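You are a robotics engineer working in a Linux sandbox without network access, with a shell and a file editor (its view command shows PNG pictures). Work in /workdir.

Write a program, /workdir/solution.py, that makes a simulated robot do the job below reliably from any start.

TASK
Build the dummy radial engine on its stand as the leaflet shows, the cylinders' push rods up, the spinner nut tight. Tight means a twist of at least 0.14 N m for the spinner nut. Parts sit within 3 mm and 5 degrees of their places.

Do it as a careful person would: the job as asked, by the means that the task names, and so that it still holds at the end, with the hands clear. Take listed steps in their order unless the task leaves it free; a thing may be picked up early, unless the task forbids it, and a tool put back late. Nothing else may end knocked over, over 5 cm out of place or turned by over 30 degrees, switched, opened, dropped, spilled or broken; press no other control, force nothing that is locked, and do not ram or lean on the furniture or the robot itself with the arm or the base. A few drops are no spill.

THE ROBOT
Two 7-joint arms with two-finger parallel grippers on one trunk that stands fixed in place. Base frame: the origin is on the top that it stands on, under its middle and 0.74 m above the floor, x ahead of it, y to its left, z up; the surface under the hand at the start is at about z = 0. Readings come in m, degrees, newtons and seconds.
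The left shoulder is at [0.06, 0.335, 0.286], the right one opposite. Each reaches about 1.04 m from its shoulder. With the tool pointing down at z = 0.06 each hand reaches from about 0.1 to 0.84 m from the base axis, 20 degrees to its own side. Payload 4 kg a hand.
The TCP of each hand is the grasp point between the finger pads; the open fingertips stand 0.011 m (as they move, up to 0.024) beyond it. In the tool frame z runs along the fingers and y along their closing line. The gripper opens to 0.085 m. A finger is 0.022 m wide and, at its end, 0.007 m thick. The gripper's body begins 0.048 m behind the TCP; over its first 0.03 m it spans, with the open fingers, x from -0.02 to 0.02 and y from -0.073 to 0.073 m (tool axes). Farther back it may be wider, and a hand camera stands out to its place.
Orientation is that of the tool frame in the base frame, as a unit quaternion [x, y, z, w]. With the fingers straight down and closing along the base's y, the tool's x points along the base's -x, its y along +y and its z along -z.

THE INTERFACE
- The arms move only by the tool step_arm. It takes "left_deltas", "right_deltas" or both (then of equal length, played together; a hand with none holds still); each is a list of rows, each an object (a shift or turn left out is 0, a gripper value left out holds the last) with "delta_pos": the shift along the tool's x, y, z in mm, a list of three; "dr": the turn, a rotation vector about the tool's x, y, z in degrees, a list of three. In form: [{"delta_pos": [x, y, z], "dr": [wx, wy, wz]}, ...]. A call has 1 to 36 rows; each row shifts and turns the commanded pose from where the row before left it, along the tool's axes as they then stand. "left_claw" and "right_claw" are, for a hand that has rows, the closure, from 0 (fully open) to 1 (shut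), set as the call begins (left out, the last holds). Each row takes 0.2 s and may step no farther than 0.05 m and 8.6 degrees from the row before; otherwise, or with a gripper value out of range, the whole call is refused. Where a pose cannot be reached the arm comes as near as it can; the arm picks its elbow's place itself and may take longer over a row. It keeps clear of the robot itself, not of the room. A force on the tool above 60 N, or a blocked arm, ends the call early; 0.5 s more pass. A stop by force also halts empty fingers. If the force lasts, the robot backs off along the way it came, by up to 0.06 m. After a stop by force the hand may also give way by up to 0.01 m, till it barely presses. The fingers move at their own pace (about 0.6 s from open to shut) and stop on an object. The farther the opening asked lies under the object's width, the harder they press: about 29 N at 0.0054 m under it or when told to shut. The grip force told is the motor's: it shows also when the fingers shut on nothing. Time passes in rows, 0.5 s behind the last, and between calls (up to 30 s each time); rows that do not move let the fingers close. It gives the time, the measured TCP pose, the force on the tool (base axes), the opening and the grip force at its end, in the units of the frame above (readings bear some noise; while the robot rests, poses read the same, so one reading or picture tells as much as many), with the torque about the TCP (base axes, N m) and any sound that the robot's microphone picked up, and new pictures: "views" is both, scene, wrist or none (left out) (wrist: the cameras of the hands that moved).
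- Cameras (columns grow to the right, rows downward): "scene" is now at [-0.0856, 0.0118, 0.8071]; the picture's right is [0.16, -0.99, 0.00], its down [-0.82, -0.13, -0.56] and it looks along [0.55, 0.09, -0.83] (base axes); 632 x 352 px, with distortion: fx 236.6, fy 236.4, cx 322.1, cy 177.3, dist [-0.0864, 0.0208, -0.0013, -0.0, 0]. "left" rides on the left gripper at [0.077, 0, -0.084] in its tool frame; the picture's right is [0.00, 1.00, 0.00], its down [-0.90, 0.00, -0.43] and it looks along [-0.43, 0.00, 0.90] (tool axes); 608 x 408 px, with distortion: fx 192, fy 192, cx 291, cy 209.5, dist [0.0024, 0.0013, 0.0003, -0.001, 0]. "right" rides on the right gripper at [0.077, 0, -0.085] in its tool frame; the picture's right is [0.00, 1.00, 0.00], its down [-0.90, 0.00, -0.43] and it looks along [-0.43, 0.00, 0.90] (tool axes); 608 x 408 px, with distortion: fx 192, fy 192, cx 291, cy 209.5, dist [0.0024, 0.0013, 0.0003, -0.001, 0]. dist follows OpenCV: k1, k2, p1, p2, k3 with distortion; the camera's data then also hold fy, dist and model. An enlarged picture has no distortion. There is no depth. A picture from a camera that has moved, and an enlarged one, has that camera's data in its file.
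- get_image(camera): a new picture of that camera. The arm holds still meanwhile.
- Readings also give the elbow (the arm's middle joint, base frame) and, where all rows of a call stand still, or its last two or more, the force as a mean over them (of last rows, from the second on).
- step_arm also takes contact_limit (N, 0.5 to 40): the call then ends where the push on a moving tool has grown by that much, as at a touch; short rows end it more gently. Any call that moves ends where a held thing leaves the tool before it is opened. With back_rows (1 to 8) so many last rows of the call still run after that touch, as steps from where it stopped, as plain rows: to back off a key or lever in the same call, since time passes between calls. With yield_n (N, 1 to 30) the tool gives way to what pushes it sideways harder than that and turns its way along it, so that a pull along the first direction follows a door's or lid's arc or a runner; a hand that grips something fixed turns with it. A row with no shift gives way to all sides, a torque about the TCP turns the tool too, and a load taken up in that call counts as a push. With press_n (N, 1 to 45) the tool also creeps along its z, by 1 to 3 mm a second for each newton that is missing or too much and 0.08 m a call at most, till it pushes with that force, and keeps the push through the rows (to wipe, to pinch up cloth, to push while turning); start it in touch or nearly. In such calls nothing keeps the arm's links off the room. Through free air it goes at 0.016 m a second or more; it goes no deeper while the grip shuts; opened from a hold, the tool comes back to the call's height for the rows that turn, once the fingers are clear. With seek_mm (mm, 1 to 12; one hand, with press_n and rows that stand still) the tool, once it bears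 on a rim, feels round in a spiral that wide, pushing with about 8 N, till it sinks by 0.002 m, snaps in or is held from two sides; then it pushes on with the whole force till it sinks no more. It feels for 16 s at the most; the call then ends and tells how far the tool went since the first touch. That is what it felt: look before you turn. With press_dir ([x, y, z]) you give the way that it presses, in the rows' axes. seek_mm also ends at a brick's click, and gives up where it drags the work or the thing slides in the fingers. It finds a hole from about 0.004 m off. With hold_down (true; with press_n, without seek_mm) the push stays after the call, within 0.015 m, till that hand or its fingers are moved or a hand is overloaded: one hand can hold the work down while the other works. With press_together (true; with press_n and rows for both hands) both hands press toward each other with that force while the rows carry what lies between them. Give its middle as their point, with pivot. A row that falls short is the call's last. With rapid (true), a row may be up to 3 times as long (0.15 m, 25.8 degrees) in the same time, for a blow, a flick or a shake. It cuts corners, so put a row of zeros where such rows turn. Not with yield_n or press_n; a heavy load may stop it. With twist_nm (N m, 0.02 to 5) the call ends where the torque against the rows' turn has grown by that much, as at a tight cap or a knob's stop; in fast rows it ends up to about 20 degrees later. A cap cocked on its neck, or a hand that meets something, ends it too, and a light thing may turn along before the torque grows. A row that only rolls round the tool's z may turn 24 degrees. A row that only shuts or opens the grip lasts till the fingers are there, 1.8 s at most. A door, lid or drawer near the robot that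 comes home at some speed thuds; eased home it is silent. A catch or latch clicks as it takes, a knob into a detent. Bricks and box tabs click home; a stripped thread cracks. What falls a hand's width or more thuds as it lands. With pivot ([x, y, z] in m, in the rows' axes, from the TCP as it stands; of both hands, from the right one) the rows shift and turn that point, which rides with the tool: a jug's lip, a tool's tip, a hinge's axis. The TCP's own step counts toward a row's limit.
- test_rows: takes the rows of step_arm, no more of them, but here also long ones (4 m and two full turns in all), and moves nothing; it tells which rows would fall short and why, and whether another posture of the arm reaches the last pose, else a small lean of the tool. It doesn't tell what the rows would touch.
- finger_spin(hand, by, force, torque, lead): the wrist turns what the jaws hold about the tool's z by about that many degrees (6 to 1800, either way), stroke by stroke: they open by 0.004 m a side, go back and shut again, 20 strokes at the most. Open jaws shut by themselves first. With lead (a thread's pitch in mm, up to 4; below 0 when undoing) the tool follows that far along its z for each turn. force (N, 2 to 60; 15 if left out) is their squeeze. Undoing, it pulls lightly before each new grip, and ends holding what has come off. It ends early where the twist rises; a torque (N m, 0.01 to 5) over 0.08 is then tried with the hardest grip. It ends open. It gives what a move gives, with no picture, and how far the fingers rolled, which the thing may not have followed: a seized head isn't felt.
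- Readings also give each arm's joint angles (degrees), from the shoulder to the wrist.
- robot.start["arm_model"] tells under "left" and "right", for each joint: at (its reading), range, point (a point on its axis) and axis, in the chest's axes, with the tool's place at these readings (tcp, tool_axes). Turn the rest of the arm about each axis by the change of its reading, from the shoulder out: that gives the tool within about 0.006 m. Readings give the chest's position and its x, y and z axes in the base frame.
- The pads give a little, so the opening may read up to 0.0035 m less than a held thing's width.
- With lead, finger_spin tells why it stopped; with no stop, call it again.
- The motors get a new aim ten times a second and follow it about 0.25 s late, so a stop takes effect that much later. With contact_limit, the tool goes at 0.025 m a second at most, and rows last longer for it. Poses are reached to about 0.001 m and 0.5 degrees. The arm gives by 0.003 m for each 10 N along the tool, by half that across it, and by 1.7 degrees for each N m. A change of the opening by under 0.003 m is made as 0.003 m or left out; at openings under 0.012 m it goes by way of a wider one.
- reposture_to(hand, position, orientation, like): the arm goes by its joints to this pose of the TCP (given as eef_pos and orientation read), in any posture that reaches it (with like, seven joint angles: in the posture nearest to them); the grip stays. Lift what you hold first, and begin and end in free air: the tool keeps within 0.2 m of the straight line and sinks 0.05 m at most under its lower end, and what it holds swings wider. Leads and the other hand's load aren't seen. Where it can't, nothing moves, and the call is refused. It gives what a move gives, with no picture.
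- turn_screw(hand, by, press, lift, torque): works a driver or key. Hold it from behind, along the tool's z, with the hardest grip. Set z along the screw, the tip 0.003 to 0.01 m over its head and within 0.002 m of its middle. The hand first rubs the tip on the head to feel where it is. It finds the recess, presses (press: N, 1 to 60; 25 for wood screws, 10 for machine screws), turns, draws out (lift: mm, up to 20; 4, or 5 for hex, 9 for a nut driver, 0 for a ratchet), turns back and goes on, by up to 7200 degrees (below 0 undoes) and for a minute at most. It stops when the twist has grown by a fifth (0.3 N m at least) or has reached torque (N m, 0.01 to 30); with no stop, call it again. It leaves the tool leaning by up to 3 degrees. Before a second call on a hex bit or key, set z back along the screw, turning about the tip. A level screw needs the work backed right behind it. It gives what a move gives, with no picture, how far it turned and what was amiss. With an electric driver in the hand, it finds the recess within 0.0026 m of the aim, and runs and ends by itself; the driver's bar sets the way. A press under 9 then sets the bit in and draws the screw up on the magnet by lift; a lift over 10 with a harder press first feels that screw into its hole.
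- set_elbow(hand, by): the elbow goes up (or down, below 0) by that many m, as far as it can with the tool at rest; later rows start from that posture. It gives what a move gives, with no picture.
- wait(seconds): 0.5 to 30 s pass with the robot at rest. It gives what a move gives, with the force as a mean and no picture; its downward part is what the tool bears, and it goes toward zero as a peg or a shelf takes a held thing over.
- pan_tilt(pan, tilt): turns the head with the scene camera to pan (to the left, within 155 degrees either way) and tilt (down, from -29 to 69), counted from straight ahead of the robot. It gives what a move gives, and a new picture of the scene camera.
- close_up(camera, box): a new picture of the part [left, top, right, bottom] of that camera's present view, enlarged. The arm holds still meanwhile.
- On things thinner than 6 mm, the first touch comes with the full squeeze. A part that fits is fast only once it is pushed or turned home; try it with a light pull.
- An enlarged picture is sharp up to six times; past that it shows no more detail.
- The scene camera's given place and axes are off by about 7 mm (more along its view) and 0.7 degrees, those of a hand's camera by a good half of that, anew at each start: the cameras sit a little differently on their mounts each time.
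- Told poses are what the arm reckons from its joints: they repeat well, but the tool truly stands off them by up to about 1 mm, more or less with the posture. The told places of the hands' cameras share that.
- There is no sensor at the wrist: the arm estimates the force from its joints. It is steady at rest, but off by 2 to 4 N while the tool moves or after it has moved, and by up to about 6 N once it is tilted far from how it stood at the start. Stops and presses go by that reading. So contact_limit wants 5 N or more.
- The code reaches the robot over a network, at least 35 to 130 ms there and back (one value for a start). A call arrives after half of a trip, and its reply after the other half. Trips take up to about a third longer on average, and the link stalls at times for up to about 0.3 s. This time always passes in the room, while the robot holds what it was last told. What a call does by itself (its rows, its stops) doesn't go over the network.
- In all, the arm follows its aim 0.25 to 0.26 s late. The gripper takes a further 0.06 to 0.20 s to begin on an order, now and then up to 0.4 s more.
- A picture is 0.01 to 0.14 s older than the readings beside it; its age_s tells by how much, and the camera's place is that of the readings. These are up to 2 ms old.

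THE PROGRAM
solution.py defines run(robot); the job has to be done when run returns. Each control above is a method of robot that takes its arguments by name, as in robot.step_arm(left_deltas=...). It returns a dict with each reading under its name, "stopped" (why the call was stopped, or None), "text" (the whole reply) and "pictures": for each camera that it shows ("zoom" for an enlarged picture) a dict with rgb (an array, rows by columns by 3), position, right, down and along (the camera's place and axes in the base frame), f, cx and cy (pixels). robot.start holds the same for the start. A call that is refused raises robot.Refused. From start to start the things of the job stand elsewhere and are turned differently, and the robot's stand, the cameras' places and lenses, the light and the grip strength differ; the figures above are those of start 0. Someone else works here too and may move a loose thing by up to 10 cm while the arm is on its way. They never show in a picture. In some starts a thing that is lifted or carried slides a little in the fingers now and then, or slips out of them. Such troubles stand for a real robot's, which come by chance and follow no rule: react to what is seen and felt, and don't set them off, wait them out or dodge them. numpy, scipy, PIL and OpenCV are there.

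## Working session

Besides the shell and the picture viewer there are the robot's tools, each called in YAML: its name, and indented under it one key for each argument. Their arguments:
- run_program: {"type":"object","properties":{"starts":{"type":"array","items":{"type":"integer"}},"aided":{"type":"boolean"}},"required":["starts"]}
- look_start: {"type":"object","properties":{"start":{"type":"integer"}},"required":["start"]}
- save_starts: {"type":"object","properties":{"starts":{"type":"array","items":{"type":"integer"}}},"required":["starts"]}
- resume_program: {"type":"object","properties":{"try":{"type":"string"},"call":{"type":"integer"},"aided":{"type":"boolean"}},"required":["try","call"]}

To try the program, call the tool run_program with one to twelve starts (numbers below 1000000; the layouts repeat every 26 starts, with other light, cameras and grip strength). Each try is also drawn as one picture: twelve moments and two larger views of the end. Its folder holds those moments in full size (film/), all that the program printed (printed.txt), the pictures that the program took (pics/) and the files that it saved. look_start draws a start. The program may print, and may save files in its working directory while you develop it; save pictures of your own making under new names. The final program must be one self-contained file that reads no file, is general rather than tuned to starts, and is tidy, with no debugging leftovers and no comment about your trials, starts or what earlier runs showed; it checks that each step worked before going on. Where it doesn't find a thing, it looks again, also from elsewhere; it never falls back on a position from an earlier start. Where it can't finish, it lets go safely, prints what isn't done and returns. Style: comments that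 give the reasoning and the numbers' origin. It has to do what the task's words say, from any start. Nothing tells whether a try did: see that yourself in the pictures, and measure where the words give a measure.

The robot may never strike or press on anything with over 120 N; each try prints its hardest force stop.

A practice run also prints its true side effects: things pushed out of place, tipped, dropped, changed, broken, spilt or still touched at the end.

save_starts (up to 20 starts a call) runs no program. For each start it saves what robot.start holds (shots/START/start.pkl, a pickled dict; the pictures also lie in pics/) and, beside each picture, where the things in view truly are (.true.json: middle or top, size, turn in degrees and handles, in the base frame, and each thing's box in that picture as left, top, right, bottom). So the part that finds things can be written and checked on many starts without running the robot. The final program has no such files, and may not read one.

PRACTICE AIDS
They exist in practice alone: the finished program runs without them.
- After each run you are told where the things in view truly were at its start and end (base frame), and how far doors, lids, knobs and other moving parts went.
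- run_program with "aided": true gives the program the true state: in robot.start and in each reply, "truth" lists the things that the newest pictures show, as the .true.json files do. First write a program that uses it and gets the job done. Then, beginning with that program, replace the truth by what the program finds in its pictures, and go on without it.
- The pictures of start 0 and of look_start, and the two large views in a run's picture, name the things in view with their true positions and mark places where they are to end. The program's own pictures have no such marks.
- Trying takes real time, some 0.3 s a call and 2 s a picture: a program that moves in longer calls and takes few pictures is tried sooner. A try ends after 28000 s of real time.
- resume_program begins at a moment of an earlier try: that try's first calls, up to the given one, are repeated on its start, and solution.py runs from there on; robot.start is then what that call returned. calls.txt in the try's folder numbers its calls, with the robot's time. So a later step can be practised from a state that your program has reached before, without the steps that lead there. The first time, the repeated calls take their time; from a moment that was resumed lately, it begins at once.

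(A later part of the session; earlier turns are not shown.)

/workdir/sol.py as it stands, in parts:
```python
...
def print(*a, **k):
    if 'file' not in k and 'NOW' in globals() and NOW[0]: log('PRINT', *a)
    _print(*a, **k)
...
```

run_program:
  starts: [438,439,440,441,442,443,444,445,446,447,448,449]

```text
start 438: the program ran to its end; ended at 949 s after 437 calls; force stops 0; side effects: none; picture: runs/059_start438/film.png
truly, at the start (base frame, m): finned cylinder middle [0.462, 0.363, 0.015], turned -49.0 degrees; finned cylinder middle [0.516, 0.277, 0.015], turned 17.0 degrees; finned cylinder middle [0.763, 0.204, 0.015], turned 145.0 degrees; finned cylinder middle [0.552, 0.086, 0.015], turned -109.0 degrees; finned cylinder middle [0.621, 0.162, 0.015], turned -129.0 degrees; finned cylinder middle [0.458, 0.05, 0.015], turned 12.0 degrees; finned cylinder middle [0.633, 0.066, 0.015], turned 128.0 degrees; crankcase cover middle [0.13, 0.108, 0.015], turned 173.0 degrees; ignition ring middle [0.104, 0.237, 0.005], turned -8.0 degrees; drive hub middle [0.222, 0.14, 0.006], turned 70.0 degrees; wooden propeller middle [0.232, 0.34, 0.006], turned -13.0 degrees; propeller washer middle [0.19, 0.227, 0.016], turned 147.0 degrees; spinner nut middle [0.275, 0.078, 0.013], turned 40.0 degrees; leaflet middle [0.49, -0.093, 0.133], turned -178.0 degrees
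truly, at the end (base frame, m): finned cylinder middle [0.4, 0.098, 0.059], turned -91.0 degrees; finned cylinder middle [0.457, 0.17, 0.059], turned 12.0 degrees; finned cylinder middle [0.343, 0.17, 0.059], turned 167.0 degrees; finned cylinder middle [0.426, 0.209, 0.059], turned 64.0 degrees; finned cylinder middle [0.354, 0.121, 0.059], turned -142.0 degrees; finned cylinder middle [0.446, 0.12, 0.059], turned -39.0 degrees; finned cylinder middle [0.375, 0.209, 0.059], turned 115.0 degrees; crankcase cover middle [0.4, 0.157, 0.083], turned 173.0 degrees; ignition ring middle [0.401, 0.156, 0.087], turned -9.0 degrees; drive hub middle [0.4, 0.157, 0.104], turned 68.0 degrees; wooden propeller middle [0.4, 0.157, 0.116], turned 0.0 degrees; propeller washer middle [0.4, 0.157, 0.124], turned 141.0 degrees; spinner nut middle [0.4, 0.157, 0.143], turned -39.0 degrees
Setback: the fingers missed the cylinder.
The engine is built and its nut is tight.

start 439: the program ran to its end; ended at 893 s after 406 calls; force stops 0; side effects: none; picture: runs/059_start439/film.png
truly, at the start (base frame, m): finned cylinder middle [0.677, -0.006, 0.015], turned -113.0 degrees; finned cylinder middle [0.7, 0.079, 0.015], turned -175.0 degrees; finned cylinder middle [0.663, 0.2, 0.015], turned 31.0 degrees; finned cylinder middle [0.755, 0.182, 0.015], turned -36.0 degrees; finned cylinder middle [0.724, 0.342, 0.015], turned -50.0 degrees; finned cylinder middle [0.611, 0.091, 0.015], turned 150.0 degrees; finned cylinder middle [0.522, 0.209, 0.015], turned 109.0 degrees; crankcase cover middle [0.215, 0.071, 0.015], turned -170.0 degrees; ignition ring middle [-0.054, 0.3, 0.005], turned -49.0 degrees; drive hub middle [0.407, 0.047, 0.006], turned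 95.0 degrees; wooden propeller middle [0.434, 0.331, 0.006], turned 169.0 degrees; propeller washer middle [0.253, 0.285, 0.016], turned 153.0 degrees; spinner nut middle [0.269, 0.158, 0.013], turned 108.0 degrees; leaflet middle [0.378, -0.13, 0.133], turned 178.0 degrees
truly, at the end (base frame, m): finned cylinder middle [0.354, 0.121, 0.059], turned -141.0 degrees; finned cylinder middle [0.343, 0.17, 0.059], turned 167.0 degrees; finned cylinder middle [0.457, 0.17, 0.059], turned 13.0 degrees; finned cylinder middle [0.445, 0.121, 0.059], turned -38.0 degrees; finned cylinder middle [0.4, 0.098, 0.059], turned -90.0 degrees; finned cylinder middle [0.374, 0.21, 0.059], turned 116.0 degrees; finned cylinder middle [0.425, 0.209, 0.059], turned 64.0 degrees; crankcase cover middle [0.4, 0.157, 0.083], turned -168.0 degrees; ignition ring middle [0.399, 0.157, 0.087], turned -46.0 degrees; drive hub middle [0.4, 0.157, 0.104], turned 95.0 degrees; wooden propeller middle [0.4, 0.157, 0.116], turned -179.0 degrees; propeller washer middle [0.4, 0.157, 0.124], turned 148.0 degrees; spinner nut middle [0.4, 0.157, 0.143], turned 105.0 degrees
The engine is built and its nut is tight.

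start 440: the program ran to its end; ended at 874 s after 386 calls; force stops 0; side effects: none; picture: runs/059_start440/film.png
truly, at the start (base frame, m): finned cylinder middle [0.698, 0.254, 0.015], turned 92.0 degrees; finned cylinder middle [0.836, 0.273, 0.015], turned 122.0 degrees; finned cylinder middle [0.509, 0.044, 0.015], turned -155.0 degrees; finned cylinder middle [0.602, 0.218, 0.015], turned 75.0 degrees; finned cylinder middle [0.488, 0.251, 0.015], turned 145.0 degrees; finned cylinder middle [0.683, 0.122, 0.015], turned 50.0 degrees; finned cylinder middle [0.779, 0.124, 0.015], turned 177.0 degrees; crankcase cover middle [0.088, 0.161, 0.015], turned -62.0 degrees; ignition ring middle [-0.004, 0.241, 0.005], turned -179.0 degrees; drive hub middle [0.27, 0.259, 0.006], turned -62.0 degrees; wooden propeller middle [0.481, 0.352, 0.006], turned 6.0 degrees; propeller washer middle [0.232, 0.144, 0.016], turned -145.0 degrees; spinner nut middle [0.285, 0.365, 0.013], turned 93.0 degrees; leaflet middle [0.371, -0.136, 0.133], turned 175.0 degrees; washer peg middle [0.232, 0.144, 0.011], turned -145.0 degrees
truly, at the end (base frame, m): finned cylinder middle [0.375, 0.21, 0.059], turned 116.0 degrees; finned cylinder middle [0.446, 0.12, 0.059], turned -39.0 degrees; finned cylinder middle [0.354, 0.12, 0.059], turned -141.0 degrees; finned cylinder middle [0.426, 0.209, 0.059], turned 64.0 degrees; finned cylinder middle [0.343, 0.17, 0.059], turned 167.0 degrees; finned cylinder middle [0.457, 0.17, 0.059], turned 13.0 degrees; finned cylinder middle [0.4, 0.098, 0.059], turned -90.0 degrees; crankcase cover middle [0.4, 0.157, 0.083], turned -62.0 degrees; ignition ring middle [0.4, 0.156, 0.087], turned -179.0 degrees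; drive hub middle [0.4, 0.157, 0.104], turned -67.0 degrees; wooden propeller middle [0.4, 0.157, 0.116], turned 0.0 degrees; propeller washer middle [0.4, 0.157, 0.124], turned -142.0 degrees; spinner nut middle [0.4, 0.157, 0.143], turned -88.0 degrees
The engine is built and its nut is tight.

start 441: the program ran to its end; ended at 1085 s after 508 calls; force stops 0; side effects: none; picture: runs/059_start441/film.png
truly, at the start (base frame, m): finned cylinder middle [0.671, 0.39, 0.015], turned 34.0 degrees; finned cylinder middle [0.833, 0.377, 0.015], turned -17.0 degrees; finned cylinder middle [0.527, 0.37, 0.015], turned -48.0 degrees; finned cylinder middle [0.622, 0.147, 0.015], turned -31.0 degrees; finned cylinder middle [0.324, 0.243, 0.015], turned 152.0 degrees; finned cylinder middle [0.705, 0.209, 0.015], turned 174.0 degrees; finned cylinder middle [0.89, 0.158, 0.015], turned -120.0 degrees; crankcase cover middle [0.32, 0.14, 0.015], turned 164.0 degrees; ignition ring middle [0.112, 0.222, 0.005], turned -128.0 degrees; drive hub middle [0.513, 0.103, 0.006], turned -4.0 degrees; wooden propeller middle [0.367, 0.33, 0.006], turned 166.0 degrees; propeller washer middle [0.226, 0.19, 0.016], turned -174.0 degrees; spinner nut middle [0.211, 0.366, 0.013], turned -151.0 degrees; leaflet middle [0.395, -0.067, 0.133], turned 169.0 degrees; washer peg middle [0.226, 0.19, 0.011], turned -174.0 degrees
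truly, at the end (base frame, m): finned cylinder middle [0.476, 0.26, 0.059], turned 64.0 degrees; finned cylinder middle [0.45, 0.149, 0.059], turned -90.0 degrees; finned cylinder middle [0.496, 0.17, 0.059], turned -38.0 degrees; finned cylinder middle [0.507, 0.22, 0.059], turned 13.0 degrees; finned cylinder middle [0.393, 0.22, 0.059], turned 167.0 degrees; finned cylinder middle [0.404, 0.17, 0.059], turned -142.0 degrees; finned cylinder middle [0.425, 0.26, 0.059], turned 116.0 degrees; crankcase cover middle [0.45, 0.207, 0.083], turned 164.0 degrees; ignition ring middle [0.45, 0.206, 0.087], turned -127.0 degrees; drive hub middle [0.45, 0.207, 0.104], turned -4.0 degrees; wooden propeller middle [0.45, 0.207, 0.116], turned -179.0 degrees; propeller washer middle [0.45, 0.207, 0.124], turned -172.0 degrees; spinner nut middle [0.45, 0.207, 0.143], turned 114.0 degrees
The engine is built and its nut is tight.

start 442: the program ran to its end; ended at 839 s after 407 calls; force stops 0; side effects: none; picture: runs/059_start442/film.png
truly, at the start (base frame, m): finned cylinder middle [0.373, 0.018, 0.015], turned -125.0 degrees; finned cylinder middle [0.347, 0.125, 0.015], turned -91.0 degrees; finned cylinder middle [0.653, 0.086, 0.015], turned 71.0 degrees; finned cylinder middle [0.572, 0.018, 0.015], turned 30.0 degrees; finned cylinder middle [0.356, -0.187, 0.015], turned -57.0 degrees; finned cylinder middle [0.193, 0.005, 0.015], turned -161.0 degrees; finned cylinder middle [0.367, -0.08, 0.015], turned 51.0 degrees; crankcase cover middle [0.548, 0.314, 0.015], turned -10.0 degrees; ignition ring middle [0.632, 0.525, 0.005], turned 178.0 degrees; drive hub middle [0.809, 0.253, 0.006], turned -88.0 degrees; wooden propeller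 middle [0.594, 0.113, 0.006], turned -134.0 degrees; propeller washer middle [0.695, 0.273, 0.016], turned 34.0 degrees; spinner nut middle [0.629, 0.22, 0.013], turned 114.0 degrees; leaflet middle [0.372, 0.402, 0.133], turned 52.0 degrees
truly, at the end (base frame, m): finned cylinder middle [0.434, 0.122, 0.059], turned -122.0 degrees; finned cylinder middle [0.484, 0.117, 0.059], turned -71.0 degrees; finned cylinder middle [0.423, 0.213, 0.059], turned 135.0 degrees; finned cylinder middle [0.514, 0.203, 0.059], turned 32.0 degrees; finned cylinder middle [0.52, 0.152, 0.059], turned -19.0 degrees; finned cylinder middle [0.406, 0.165, 0.059], turned -174.0 degrees; finned cylinder middle [0.471, 0.23, 0.059], turned 84.0 degrees; crankcase cover middle [0.465, 0.171, 0.083], turned -25.0 degrees; ignition ring middle [0.465, 0.172, 0.087], turned 164.0 degrees; drive hub middle [0.464, 0.172, 0.104], turned -103.0 degrees; wooden propeller middle [0.464, 0.172, 0.116], turned -135.0 degrees; propeller washer middle [0.465, 0.172, 0.124], turned 22.0 degrees; spinner nut middle [0.465, 0.172, 0.143], turned -119.0 degrees
The engine is built and its nut is tight.

start 443: the program ran to its end; ended at 1074 s after 502 calls; force stops 0; side effects: none; picture: runs/059_start443/film.png
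truly, at the start (base frame, m): finned cylinder middle [0.883, 0.304, 0.015], turned 37.0 degrees; finned cylinder middle [0.575, 0.292, 0.015], turned -74.0 degrees; finned cylinder middle [0.698, 0.323, 0.015], turned -54.0 degrees; finned cylinder middle [0.77, 0.402, 0.015], turned 164.0 degrees; finned cylinder middle [0.577, 0.134, 0.015], turned -45.0 degrees; finned cylinder middle [0.68, 0.118, 0.015], turned -22.0 degrees; finned cylinder middle [0.822, 0.203, 0.015], turned -54.0 degrees; crankcase cover middle [0.281, 0.233, 0.015], turned -178.0 degrees; ignition ring middle [0.306, 0.113, 0.005], turned -147.0 degrees; drive hub middle [0.117, 0.148, 0.006], turned 49.0 degrees; wooden propeller middle [0.373, 0.386, 0.006], turned 16.0 degrees; propeller washer middle [0.183, 0.305, 0.016], turned 171.0 degrees; spinner nut middle [0.614, 0.405, 0.013], turned -148.0 degrees; leaflet middle [0.474, -0.072, 0.133], turned -173.0 degrees; washer peg middle [0.183, 0.305, 0.011], turned 171.0 degrees
truly, at the end (base frame, m): finned cylinder middle [0.476, 0.26, 0.059], turned 64.0 degrees; finned cylinder middle [0.404, 0.171, 0.059], turned -141.0 degrees; finned cylinder middle [0.496, 0.17, 0.059], turned -39.0 degrees; finned cylinder middle [0.393, 0.22, 0.059], turned 167.0 degrees; finned cylinder middle [0.45, 0.148, 0.059], turned -90.0 degrees; finned cylinder middle [0.507, 0.22, 0.059], turned 13.0 degrees; finned cylinder middle [0.425, 0.26, 0.059], turned 116.0 degrees; crankcase cover middle [0.45, 0.207, 0.083], turned 179.0 degrees; ignition ring middle [0.45, 0.207, 0.087], turned -147.0 degrees; drive hub middle [0.45, 0.207, 0.104], turned 27.0 degrees; wooden propeller middle [0.45, 0.207, 0.116], turned 0.0 degrees; propeller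 washer middle [0.45, 0.207, 0.124], turned 171.0 degrees; spinner nut middle [0.45, 0.207, 0.143], turned 92.0 degrees
Setback: the fingers missed the cylinder.
Setback: the cylinder slipped out.
Setback: the cylinder slipped out.
Setback: the cover slipped out.
The engine is built and its nut is tight.

start 444: the program ran to its end; ended at 878 s after 404 calls; force stops 0; side effects: none; picture: runs/059_start444/film.png
truly, at the start (base frame, m): finned cylinder middle [0.282, -0.265, 0.015], turned -109.0 degrees; finned cylinder middle [0.191, -0.057, 0.015], turned 31.0 degrees; finned cylinder middle [0.261, 0.173, 0.015], turned 35.0 degrees; finned cylinder middle [0.268, -0.11, 0.015], turned 70.0 degrees; finned cylinder middle [0.392, 0.0, 0.015], turned 130.0 degrees; finned cylinder middle [0.226, 0.077, 0.015], turned 125.0 degrees; finned cylinder middle [0.368, 0.108, 0.015], turned 108.0 degrees; crankcase cover middle [0.622, 0.219, 0.015], turned 62.0 degrees; ignition ring middle [0.767, 0.411, 0.005], turned 94.0 degrees; drive hub middle [0.58, 0.294, 0.006], turned -170.0 degrees; wooden propeller middle [0.652, 0.087, 0.006], turned -125.0 degrees; propeller washer middle [0.68, 0.299, 0.016], turned 26.0 degrees; spinner nut middle [0.755, 0.2, 0.013], turned -163.0 degrees; leaflet middle [0.405, 0.415, 0.133], turned 36.0 degrees
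truly, at the end (base frame, m): finned cylinder middle [0.484, 0.117, 0.059], turned -71.0 degrees; finned cylinder middle [0.514, 0.203, 0.059], turned 32.0 degrees; finned cylinder middle [0.52, 0.153, 0.059], turned -19.0 degrees; finned cylinder middle [0.471, 0.229, 0.059], turned 83.0 degrees; finned cylinder middle [0.406, 0.165, 0.059], turned -173.0 degrees; finned cylinder middle [0.433, 0.122, 0.059], turned -122.0 degrees; finned cylinder middle [0.423, 0.213, 0.059], turned 135.0 degrees; crankcase cover middle [0.465, 0.172, 0.083], turned 48.0 degrees; ignition ring middle [0.464, 0.171, 0.087], turned 79.0 degrees; drive hub middle [0.464, 0.171, 0.104], turned 176.0 degrees; wooden propeller middle [0.465, 0.172, 0.116], turned -136.0 degrees; propeller washer middle [0.465, 0.172, 0.124], turned 12.0 degrees; spinner nut middle [0.465, 0.172, 0.143], turned -131.0 degrees
The engine is built and its nut is tight.

start 445: the program ran to its end; ended at 986 s after 465 calls; force stops 0; side effects: none; picture: runs/059_start445/film.png
truly, at the start (base frame, m): finned cylinder middle [0.617, 0.224, 0.015], turned 65.0 degrees; finned cylinder middle [0.864, 0.27, 0.015], turned -147.0 degrees; finned cylinder middle [0.601, 0.368, 0.015], turned 89.0 degrees; finned cylinder middle [0.798, 0.192, 0.015], turned 159.0 degrees; finned cylinder middle [0.709, 0.295, 0.015], turned 85.0 degrees; finned cylinder middle [0.555, 0.098, 0.015], turned -128.0 degrees; finned cylinder middle [0.702, 0.115, 0.015], turned 23.0 degrees; crankcase cover middle [0.22, 0.141, 0.015], turned 136.0 degrees; ignition ring middle [0.054, 0.191, 0.005], turned -111.0 degrees; drive hub middle [0.325, 0.059, 0.006], turned 173.0 degrees; wooden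 propeller middle [0.434, 0.277, 0.006], turned 158.0 degrees; propeller washer middle [0.257, 0.306, 0.016], turned 149.0 degrees; spinner nut middle [0.343, 0.371, 0.013], turned 75.0 degrees; leaflet middle [0.458, -0.115, 0.133], turned 170.0 degrees; washer peg middle [0.257, 0.306, 0.011], turned 149.0 degrees
truly, at the end (base frame, m): finned cylinder middle [0.374, 0.21, 0.059], turned 116.0 degrees; finned cylinder middle [0.4, 0.099, 0.059], turned -90.0 degrees; finned cylinder middle [0.425, 0.21, 0.059], turned 64.0 degrees; finned cylinder middle [0.343, 0.17, 0.059], turned 167.0 degrees; finned cylinder middle [0.457, 0.17, 0.059], turned 13.0 degrees; finned cylinder middle [0.355, 0.121, 0.059], turned -141.0 degrees; finned cylinder middle [0.446, 0.12, 0.059], turned -39.0 degrees; crankcase cover middle [0.4, 0.157, 0.083], turned 136.0 degrees; ignition ring middle [0.4, 0.157, 0.087], turned -111.0 degrees; drive hub middle [0.4, 0.157, 0.104], turned -157.0 degrees; wooden propeller middle [0.4, 0.157, 0.116], turned -179.0 degrees; propeller washer middle [0.4, 0.157, 0.124], turned 143.0 degrees; spinner nut middle [0.4, 0.157, 0.143], turned -54.0 degrees
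The engine is built and its nut is tight.

start 446: the program ran to its end; ended at 1192 s after 481 calls; force stops 0; side effects: none; picture: runs/059_start446/film.png
truly, at the start (base frame, m): finned cylinder middle [0.533, 0.276, 0.015], turned -97.0 degrees; finned cylinder middle [0.674, 0.285, 0.015], turned 154.0 degrees; finned cylinder middle [0.549, 0.076, 0.015], turned -123.0 degrees; finned cylinder middle [0.762, 0.098, 0.015], turned 97.0 degrees; finned cylinder middle [0.78, 0.249, 0.015], turned 30.0 degrees; finned cylinder middle [0.596, 0.31, 0.015], turned -64.0 degrees; finned cylinder middle [0.64, 0.085, 0.015], turned 10.0 degrees; crankcase cover middle [0.172, 0.132, 0.015], turned 40.0 degrees; ignition ring middle [0.069, 0.228, 0.005], turned -107.0 degrees; drive hub middle [0.02, 0.127, 0.006], turned 132.0 degrees; wooden propeller middle [0.359, 0.269, 0.006], turned 166.0 degrees; propeller washer middle [0.198, 0.321, 0.016], turned -159.0 degrees; spinner nut middle [0.289, 0.18, 0.013], turned 144.0 degrees; leaflet middle [0.4, -0.113, 0.133], turned 179.0 degrees; washer peg middle [0.198, 0.321, 0.011], turned -159.0 degrees
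truly, at the end (base frame, m): finned cylinder middle [0.4, 0.098, 0.059], turned -90.0 degrees; finned cylinder middle [0.343, 0.17, 0.059], turned 167.0 degrees; finned cylinder middle [0.354, 0.121, 0.059], turned -142.0 degrees; finned cylinder middle [0.375, 0.209, 0.059], turned 116.0 degrees; finned cylinder middle [0.425, 0.21, 0.059], turned 64.0 degrees; finned cylinder middle [0.446, 0.12, 0.059], turned -38.0 degrees; finned cylinder middle [0.457, 0.17, 0.059], turned 13.0 degrees; crankcase cover middle [0.4, 0.157, 0.083], turned 40.0 degrees; ignition ring middle [0.4, 0.158, 0.087], turned -107.0 degrees; drive hub middle [0.4, 0.157, 0.104], turned 125.0 degrees; wooden propeller middle [0.4, 0.157, 0.116], turned -180.0 degrees; propeller washer middle [0.4, 0.157, 0.124], turned -175.0 degrees; spinner nut middle [0.4, 0.157, 0.143], turned -69.0 degrees
Setback: the fingers missed the drive hub.
The engine is built and its nut is tight.

start 447: the program ran to its end; ended at 1043 s after 459 calls; force stops 0; side effects: none; picture: runs/059_start447/film.png
truly, at the start (base frame, m): finned cylinder middle [0.477, 0.3, 0.015], turned 9.0 degrees; finned cylinder middle [0.546, 0.244, 0.015], turned -77.0 degrees; finned cylinder middle [0.7, 0.173, 0.015], turned 70.0 degrees; finned cylinder middle [0.609, 0.192, 0.015], turned 81.0 degrees; finned cylinder middle [0.724, 0.064, 0.015], turned 180.0 degrees; finned cylinder middle [0.812, 0.151, 0.015], turned -143.0 degrees; finned cylinder middle [0.561, 0.086, 0.015], turned 10.0 degrees; crankcase cover middle [0.169, 0.04, 0.015], turned 92.0 degrees; ignition ring middle [-0.034, 0.154, 0.005], turned -58.0 degrees; drive hub middle [0.497, 0.089, 0.006], turned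 -104.0 degrees; wooden propeller middle [0.27, 0.174, 0.006], turned 96.0 degrees; propeller washer middle [0.162, 0.359, 0.016], turned 171.0 degrees; spinner nut middle [0.195, 0.125, 0.013], turned -103.0 degrees; leaflet middle [0.453, -0.122, 0.133], turned 164.0 degrees; washer peg middle [0.162, 0.359, 0.011], turned 171.0 degrees
truly, at the end (base frame, m): finned cylinder middle [0.457, 0.17, 0.059], turned 13.0 degrees; finned cylinder middle [0.4, 0.098, 0.059], turned -90.0 degrees; finned cylinder middle [0.425, 0.209, 0.059], turned 64.0 degrees; finned cylinder middle [0.375, 0.209, 0.059], turned 116.0 degrees; finned cylinder middle [0.343, 0.17, 0.059], turned 167.0 degrees; finned cylinder middle [0.354, 0.121, 0.059], turned -141.0 degrees; finned cylinder middle [0.446, 0.12, 0.059], turned -39.0 degrees; crankcase cover middle [0.4, 0.157, 0.083], turned 93.0 degrees; ignition ring middle [0.4, 0.158, 0.087], turned -60.0 degrees; drive hub middle [0.4, 0.157, 0.104], turned -113.0 degrees; wooden propeller middle [0.4, 0.157, 0.116], turned 180.0 degrees; propeller washer middle [0.4, 0.157, 0.124], turned -157.0 degrees; spinner nut middle [0.4, 0.157, 0.143], turned -73.0 degrees
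The engine is built and its nut is tight.

start 448: the program ran to its end; ended at 921 s after 425 calls; force stops 0; side effects: none; picture: runs/059_start448/film.png
truly, at the start (base frame, m): finned cylinder middle [0.596, 0.264, 0.015], turned -47.0 degrees; finned cylinder middle [0.785, 0.066, 0.015], turned -3.0 degrees; finned cylinder middle [0.396, 0.351, 0.015], turned -151.0 degrees; finned cylinder middle [0.534, 0.096, 0.015], turned 94.0 degrees; finned cylinder middle [0.808, 0.248, 0.015], turned 81.0 degrees; finned cylinder middle [0.613, 0.178, 0.015], turned 126.0 degrees; finned cylinder middle [0.731, 0.264, 0.015], turned 42.0 degrees; crankcase cover middle [0.297, 0.291, 0.015], turned 72.0 degrees; ignition ring middle [0.328, 0.116, 0.005], turned 19.0 degrees; drive hub middle [0.296, 0.209, 0.006], turned 81.0 degrees; wooden propeller middle [0.622, 0.349, 0.006], turned -167.0 degrees; propeller washer middle [0.158, 0.314, 0.016], turned -157.0 degrees; spinner nut middle [0.146, 0.141, 0.013], turned -126.0 degrees; leaflet middle [0.43, -0.07, 0.133], turned 179.0 degrees; washer peg middle [0.158, 0.314, 0.011], turned -157.0 degrees
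truly, at the end (base frame, m): finned cylinder middle [0.496, 0.17, 0.059], turned -38.0 degrees; finned cylinder middle [0.45, 0.148, 0.059], turned -90.0 degrees; finned cylinder middle [0.404, 0.171, 0.059], turned -141.0 degrees; finned cylinder middle [0.475, 0.26, 0.059], turned 64.0 degrees; finned cylinder middle [0.393, 0.22, 0.059], turned 167.0 degrees; finned cylinder middle [0.425, 0.259, 0.059], turned 115.0 degrees; finned cylinder middle [0.507, 0.22, 0.059], turned 13.0 degrees; crankcase cover middle [0.45, 0.207, 0.083], turned 72.0 degrees; ignition ring middle [0.45, 0.207, 0.087], turned 19.0 degrees; drive hub middle [0.45, 0.207, 0.104], turned 97.0 degrees; wooden propeller middle [0.45, 0.207, 0.116], turned 179.0 degrees; propeller washer middle [0.45, 0.207, 0.124], turned 130.0 degrees; spinner nut middle [0.45, 0.207, 0.143], turned 16.0 degrees
Setback: the fingers missed the spinner nut.
The engine is built and its nut is tight.

start 449: the program ran to its end; ended at 1091 s after 489 calls; force stops 0; side effects: none; picture: runs/059_start449/film.png
truly, at the start (base frame, m): finned cylinder middle [0.601, 0.268, 0.015], turned 140.0 degrees; finned cylinder middle [0.693, 0.344, 0.015], turned 40.0 degrees; finned cylinder middle [0.701, 0.029, 0.015], turned -37.0 degrees; finned cylinder middle [0.685, 0.147, 0.015], turned 152.0 degrees; finned cylinder middle [0.532, 0.172, 0.015], turned -148.0 degrees; finned cylinder middle [0.446, 0.27, 0.015], turned -34.0 degrees; finned cylinder middle [0.61, 0.107, 0.015], turned 75.0 degrees; crankcase cover middle [-0.051, 0.2, 0.015], turned -3.0 degrees; ignition ring middle [0.07, 0.238, 0.005], turned -150.0 degrees; drive hub middle [0.213, 0.245, 0.006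], turned -143.0 degrees; wooden propeller middle [0.291, 0.169, 0.006], turned -96.0 degrees; propeller washer middle [0.273, 0.346, 0.016], turned 159.0 degrees; spinner nut middle [0.352, 0.363, 0.013], turned 141.0 degrees; leaflet middle [0.404, -0.097, 0.133], turned 176.0 degrees; washer peg middle [0.273, 0.346, 0.011], turned 159.0 degrees
truly, at the end (base frame, m): finned cylinder middle [0.343, 0.17, 0.059], turned 167.0 degrees; finned cylinder middle [0.425, 0.21, 0.059], turned 64.0 degrees; finned cylinder middle [0.457, 0.17, 0.059], turned 13.0 degrees; finned cylinder middle [0.4, 0.098, 0.059], turned -90.0 degrees; finned cylinder middle [0.354, 0.12, 0.059], turned -142.0 degrees; finned cylinder middle [0.446, 0.12, 0.059], turned -39.0 degrees; finned cylinder middle [0.375, 0.209, 0.059], turned 115.0 degrees; crankcase cover middle [0.4, 0.157, 0.083], turned -2.0 degrees; ignition ring middle [0.4, 0.156, 0.087], turned -150.0 degrees; drive hub middle [0.4, 0.157, 0.104], turned -143.0 degrees; wooden propeller middle [0.4, 0.157, 0.116], turned 180.0 degrees; spinner nut middle [0.4, 0.157, 0.143], turned -74.0 degrees
The engine is built and its nut is tight.
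```

```bash
cd /workdir && cat > tmp/wide.py <<'E'
import sys, glob, cv2, json, numpy as np
ims=[]
for r in sorted(glob.glob(f'runs/{sys.argv[1]}_start*')):
    f=cv2.imread(r+'/film.png')
    ims.append((r[-3:],f))
print(len(ims), ims[0][1].shape)
E
python tmp/wide.py 059; ls runs/059_start449/pics | grep png | sort -n | tail -14; grep -n "def run" -A60 solution.py | tail -90
```

```text
12 (1000, 1280, 3)
463_zoom.png
471_zoom.png
477_left.png
478_zoom.png
481_left.png
482_zoom.png
492_zoom.png
501_left.png
502_zoom.png
511_zoom.png
522_left.png
532_left.png
536_zoom.png
538_left.png
2085:def run(robot):
2086-    cell = Cell(robot)
2087-    try:
2088-        cell.room = survey_room(cell)
2089-    except Setback as setback:
2090-        print(f'Nothing is done: {setback}.')
2091-        return
2092-    job = Job(cell)
2093-    try:
2094-        job.build()
2095-        print('The engine is built and its nut is tight.')
2096-    except Exception as trouble:        # whatever it is, the hands must still be emptied
2097-        left = ', '.join(kind.name for kind in STEPS[len(job.bench.fitted):]) or 'nothing'
2098-        print(f'Not finished: {trouble}. Still to be fitted: {left}.')
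2099-    job.withdraw()
```

View /workdir/runs/059_start449/film.png

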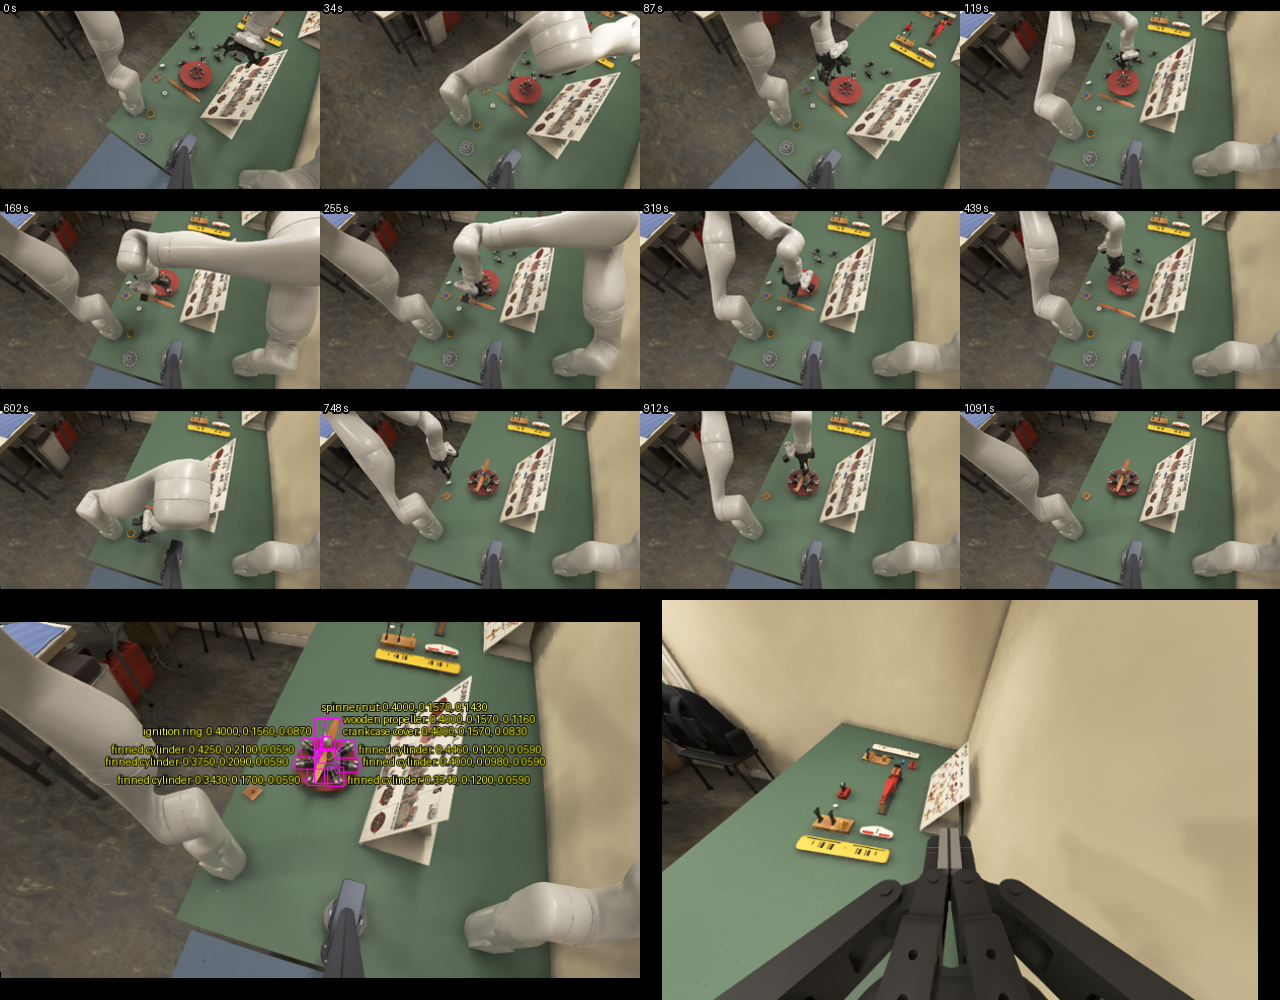

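```bash
cd /workdir && python - <<'E'
import cv2, numpy as np, glob
d='runs/059_start449/pics/'
fs=['471_zoom','478_zoom','482_zoom','492_zoom','502_zoom','511_zoom','522_left','536_zoom','538_left']
ims=[]
for f in fs:
    im=cv2.resize(cv2.imread(d+f+'.png'),(450,302)); cv2.putText(im,f,(5,20),0,.7,(0,255,255),2); ims.append(im)
cv2.imwrite('tmp/m.png',np.vstack([np.hstack(ims[i:i+3]) for i in range(0,9,3)]))
for run in ('058','059'):
    ims=[]
    for r in sorted(glob.glob(f'runs/{run}_start*')):
        f=sorted([p for p in glob.glob(r+'/pics/*.png') if 'left' in p.split('/')[-1] or 'right' in p.split('/')[-1]],key=lambda p:int(p.split('/')[-1].split('_')[0]))[-1]
        im=cv2.imread(f)
        c=im[90:330,150:440]
        c=cv2.resize(c,(450,372),interpolation=cv2.INTER_CUBIC); cv2.putText(c,r[-3:],(5,20),0,.7,(0,255,255),2); ims.append(c)
    cv2.imwrite(f'tmp/w{run}.png',np.vstack([np.hstack(ims[i:i+4]) for i in range(0,12,4)]))
E
```

```text
(no output)
```

View /workdir/tmp/m.png

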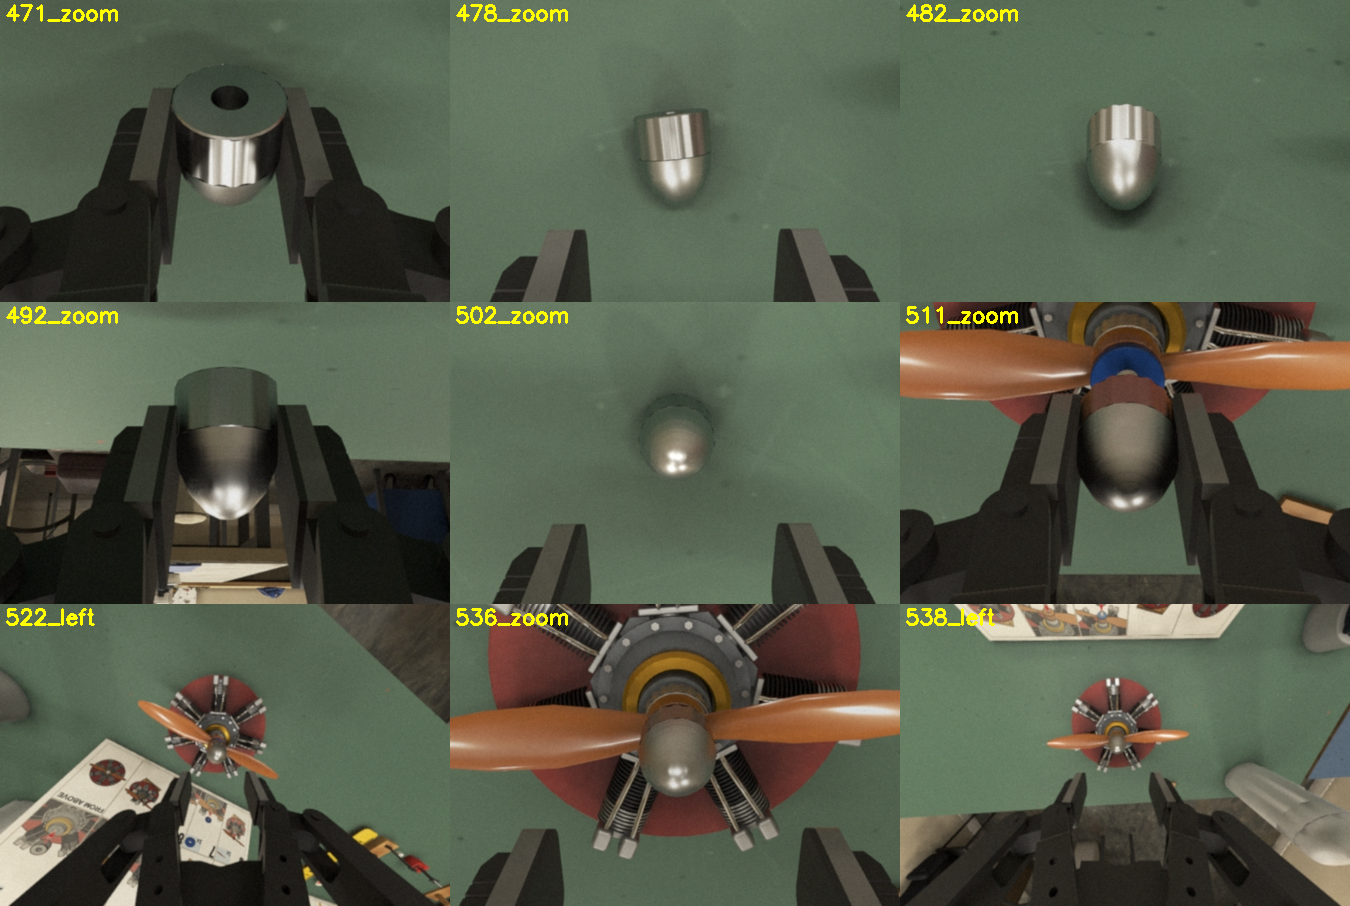

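View /workdir/tmp/w059.png

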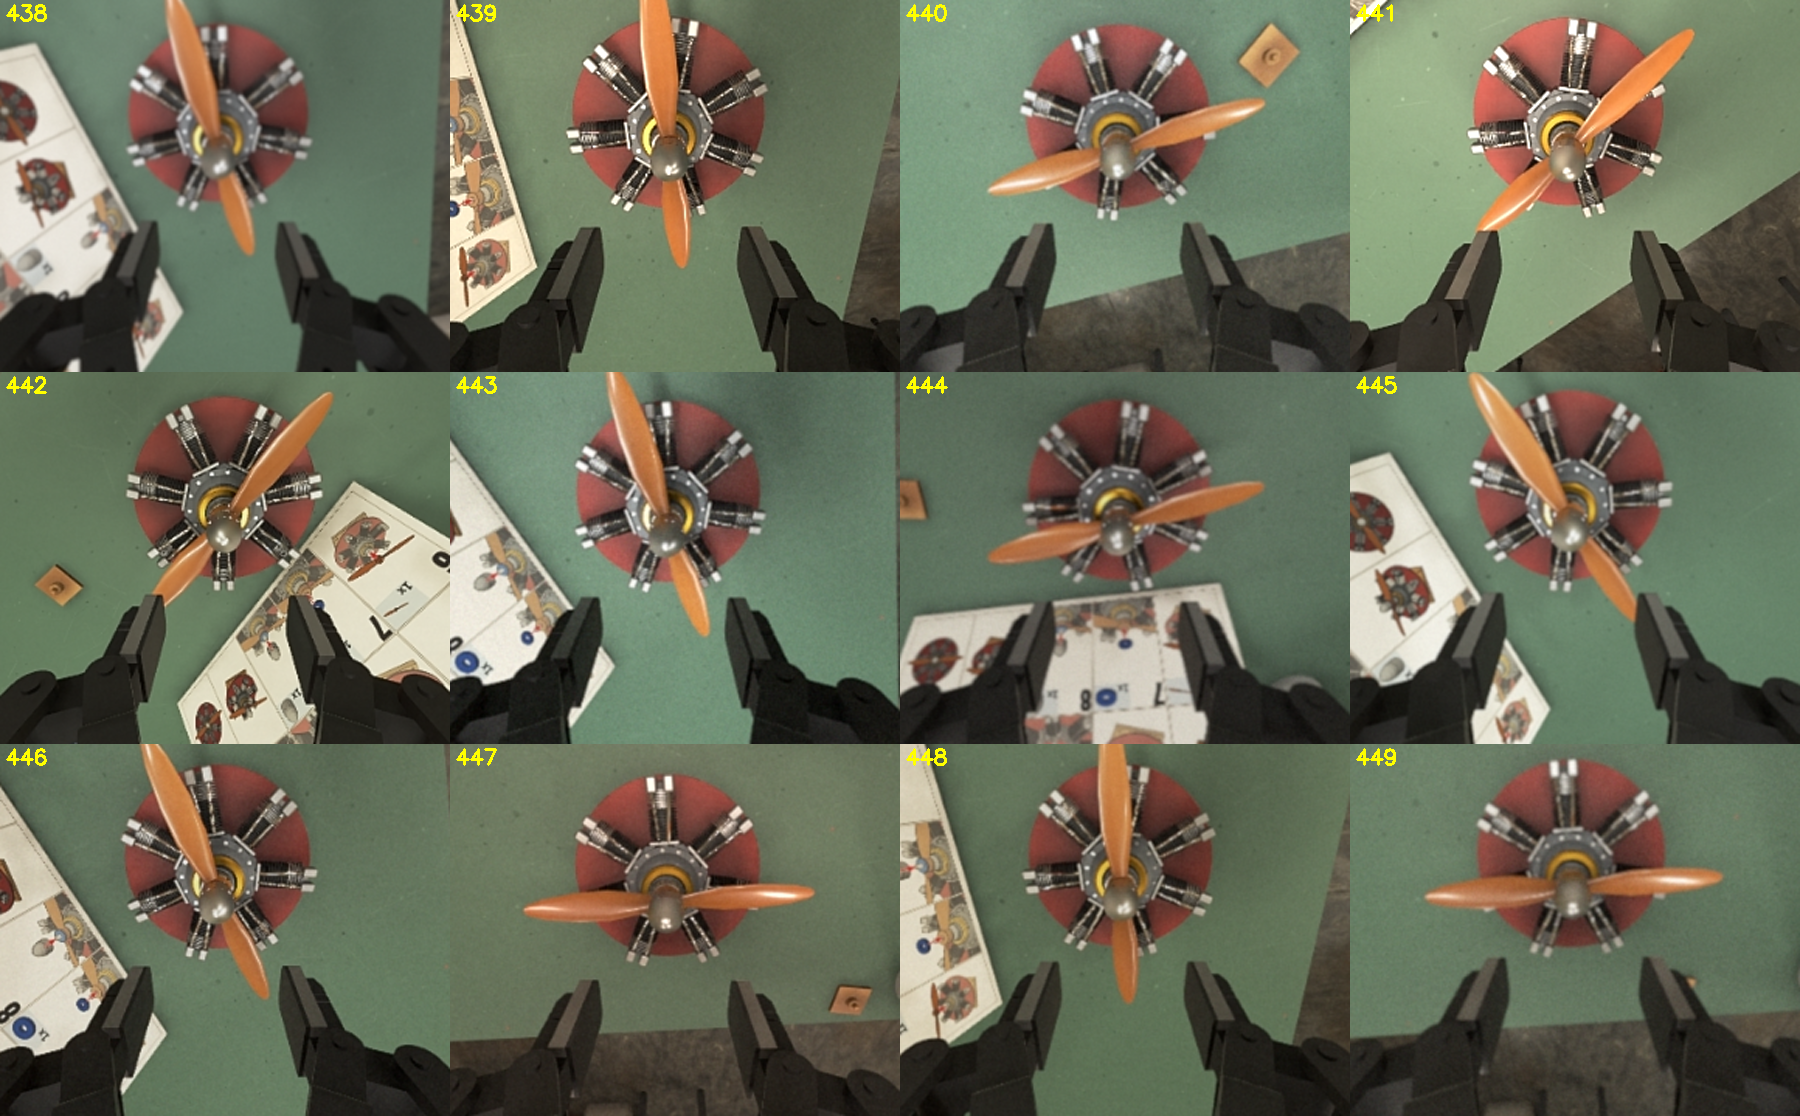

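```bash
cd /workdir && ls runs/059_start449/pics | grep png | sort -n | awk -F_ '$1>=385 && $1<=475' | tr '\n' ' '; echo; sed -n '395,450p' runs/059_start449/calls.txt | cut -c1-200; grep -n "rods" solution.py | head -40
```

```text
385_zoom.png 392_zoom.png 398_left.png 399_zoom.png 410_zoom.png 415_left.png 416_zoom.png 422_left.png 423_zoom.png 431_zoom.png 436_zoom.png 442_left.png 443_zoom.png 452_zoom.png 458_left.png 459_zoom.png 462_left.png 463_zoom.png 471_zoom.png 
395 748.0 s close_up
396 750.3 s step_arm
397 752.7 s step_arm
398 753.9 s step_arm
399 755.2 s step_arm
400 756.6 s reposture_to
401 759.3 s reposture_to
402 760.4 s reposture_to
403 761.8 s step_arm
404 761.9 s close_up
405 763.9 s step_arm
406 765.1 s step_arm
407 766.1 s step_arm
408 767.5 s step_arm
409 769.6 s reposture_to
410 769.7 s get_image
411 769.9 s close_up
412 774.3 s reposture_to
413 775.3 s step_arm
414 775.4 s get_image
415 775.6 s close_up
416 778.1 s step_arm
417 780.5 s step_arm
418 781.5 s step_arm
419 783.0 s step_arm
420 786.1 s reposture_to
421 787.5 s step_arm
422 787.6 s close_up
423 789.6 s step_arm
424 790.5 s step_arm
425 791.5 s step_arm
426 792.9 s step_arm
427 795.8 s reposture_to
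428 795.8 s get_image
429 796.0 s close_up
430 799.8 s reposture_to
431 801.2 s step_arm
432 801.2 s get_image
433 801.5 s close_up
434 804.1 s step_arm
435 806.5 s step_arm
436 807.5 s step_arm
437 809.7 s step_arm
438 811.0 s reposture_to
439 813.8 s reposture_to
440 816.9 s reposture_to
441 818.8 s reposture_to
442 820.1 s step_arm
443 820.2 s close_up
444 822.1 s step_arm
445 823.0 s step_arm
446 824.0 s step_arm
447 825.4 s step_arm
448 826.9 s reposture_to
449 829.9 s reposture_to
450 830.9 s step_arm
3:The leaflet's order: seven cylinders into the crankcase's slots (push rods up), then the cover,
241:    """Origin in the neck between the two flanges, x toward the head, the push rods on top."""
1184:    Push rods on top answer with a merit of 0.45 to 0.7, bare fins with about 0.2.
```

```bash
cd /workdir && python - <<'E'
import cv2, numpy as np, glob
d='runs/059_start449/pics/'
fs=['399_zoom','410_zoom','415_left','416_zoom','422_left','423_zoom','431_zoom','436_zoom','443_zoom','452_zoom','459_zoom','463_zoom']
ims=[]
for f in fs:
    im=cv2.resize(cv2.imread(d+f+'.png'),(450,302)); cv2.putText(im,f,(5,20),0,.7,(0,255,255),2); ims.append(im)
cv2.imwrite('tmp/m.png',np.vstack([np.hstack(ims[i:i+3]) for i in range(0,12,3)]))
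E
sed -n 1170,1215p solution.py
```

```text
    count, labels, stats, centres = cv2.connectedComponentsWithStats(closed)
    places, found = view.on_level(centres, 0.012), []
    thickness = cv2.distanceTransform(closed, cv2.DIST_L2, 3)
    for k in range(1, count):
        scale = view.scale(places[k])
        if (stats[k, cv2.CC_STAT_AREA] > max(least_area * scale ** 2, 8)
                and thickness[labels == k].max() > 2.5 * MM * scale):
            found.append((labels == k, places[k], stats[k, 2:4].max() / scale))
    return found


def wrong_way_up(view, kind, pose):
    """Whether the picture belies a cylinder's pose, whose outline is nearly the same when it is upside down.

    Push rods on top answer with a merit of 0.45 to 0.7, bare fins with about 0.2.
    """
    if kind is not CYLINDER or abs(pose[2, 2]) < 0.95:
        return False
    if pose[2, 2] > 0:
        return any(merit < 0.33 for merit, _ in view.search(PUSH_RODS, [pose], 1 * MM))
    righted = kind.lying(about('z', heading(pose[:3, 0])), apply(pose, kind.shape.middle))
    return any(merit > 0.45 for merit, _ in view.search(PUSH_RODS, [righted], 2 * MM))


def match(view, kind, rest, blob, place, reach):
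    """The best fit of a part that rests so near a place: (how well it explains the blob, thing).

    A thing's merit adds up its edges' response, its silhouette's contrast and the share of edges
    that agree. True parts reach 1.6 to 2.5, other things about 1.4.
    """
    shape, on_peg = kind.shape, kind is WASHER and rest[2, 3] > 0.01
    mask = view.colours['blue'] if on_peg else ~view.colours['table']
    is_round = kind not in (CYLINDER, PROPELLER) and abs(rest[2, 2]) > 0.95
    turns = [0] if is_round else range(0, 180, 3) if kind is PROPELLER else range(0, 360, 5)
    poses = [frame(place * [1, 1, 0]) @ about('z', turn) @ rest for turn in turns]
    fits = [(0, None)]
    for _, pose in view.search(shape, poses, reach, mask):
        pose, share = view.refine(shape, pose, (2, 2, 0, 0, 0, 0 if is_round else 5))
        body = view.silhouette(shape, pose) > 0
        explained = (body & blob).sum() / max(1, (mask & blob).sum())
        coloured = view.colours[kind.colour][body].sum() > 0.3 * view.standing_out(shape, pose).sum()
        if explained > 0.2 and coloured and not wrong_way_up(view, kind, pose):
            fits += [(merit + share + min(explained, 0.9) - 0.2 * on_peg, Thing(kind, pose, merit + share))
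                     for merit, _ in view.search(shape, [pose], 0, mask)]
    return max(fits, key=lambda fit: fit[0])
```

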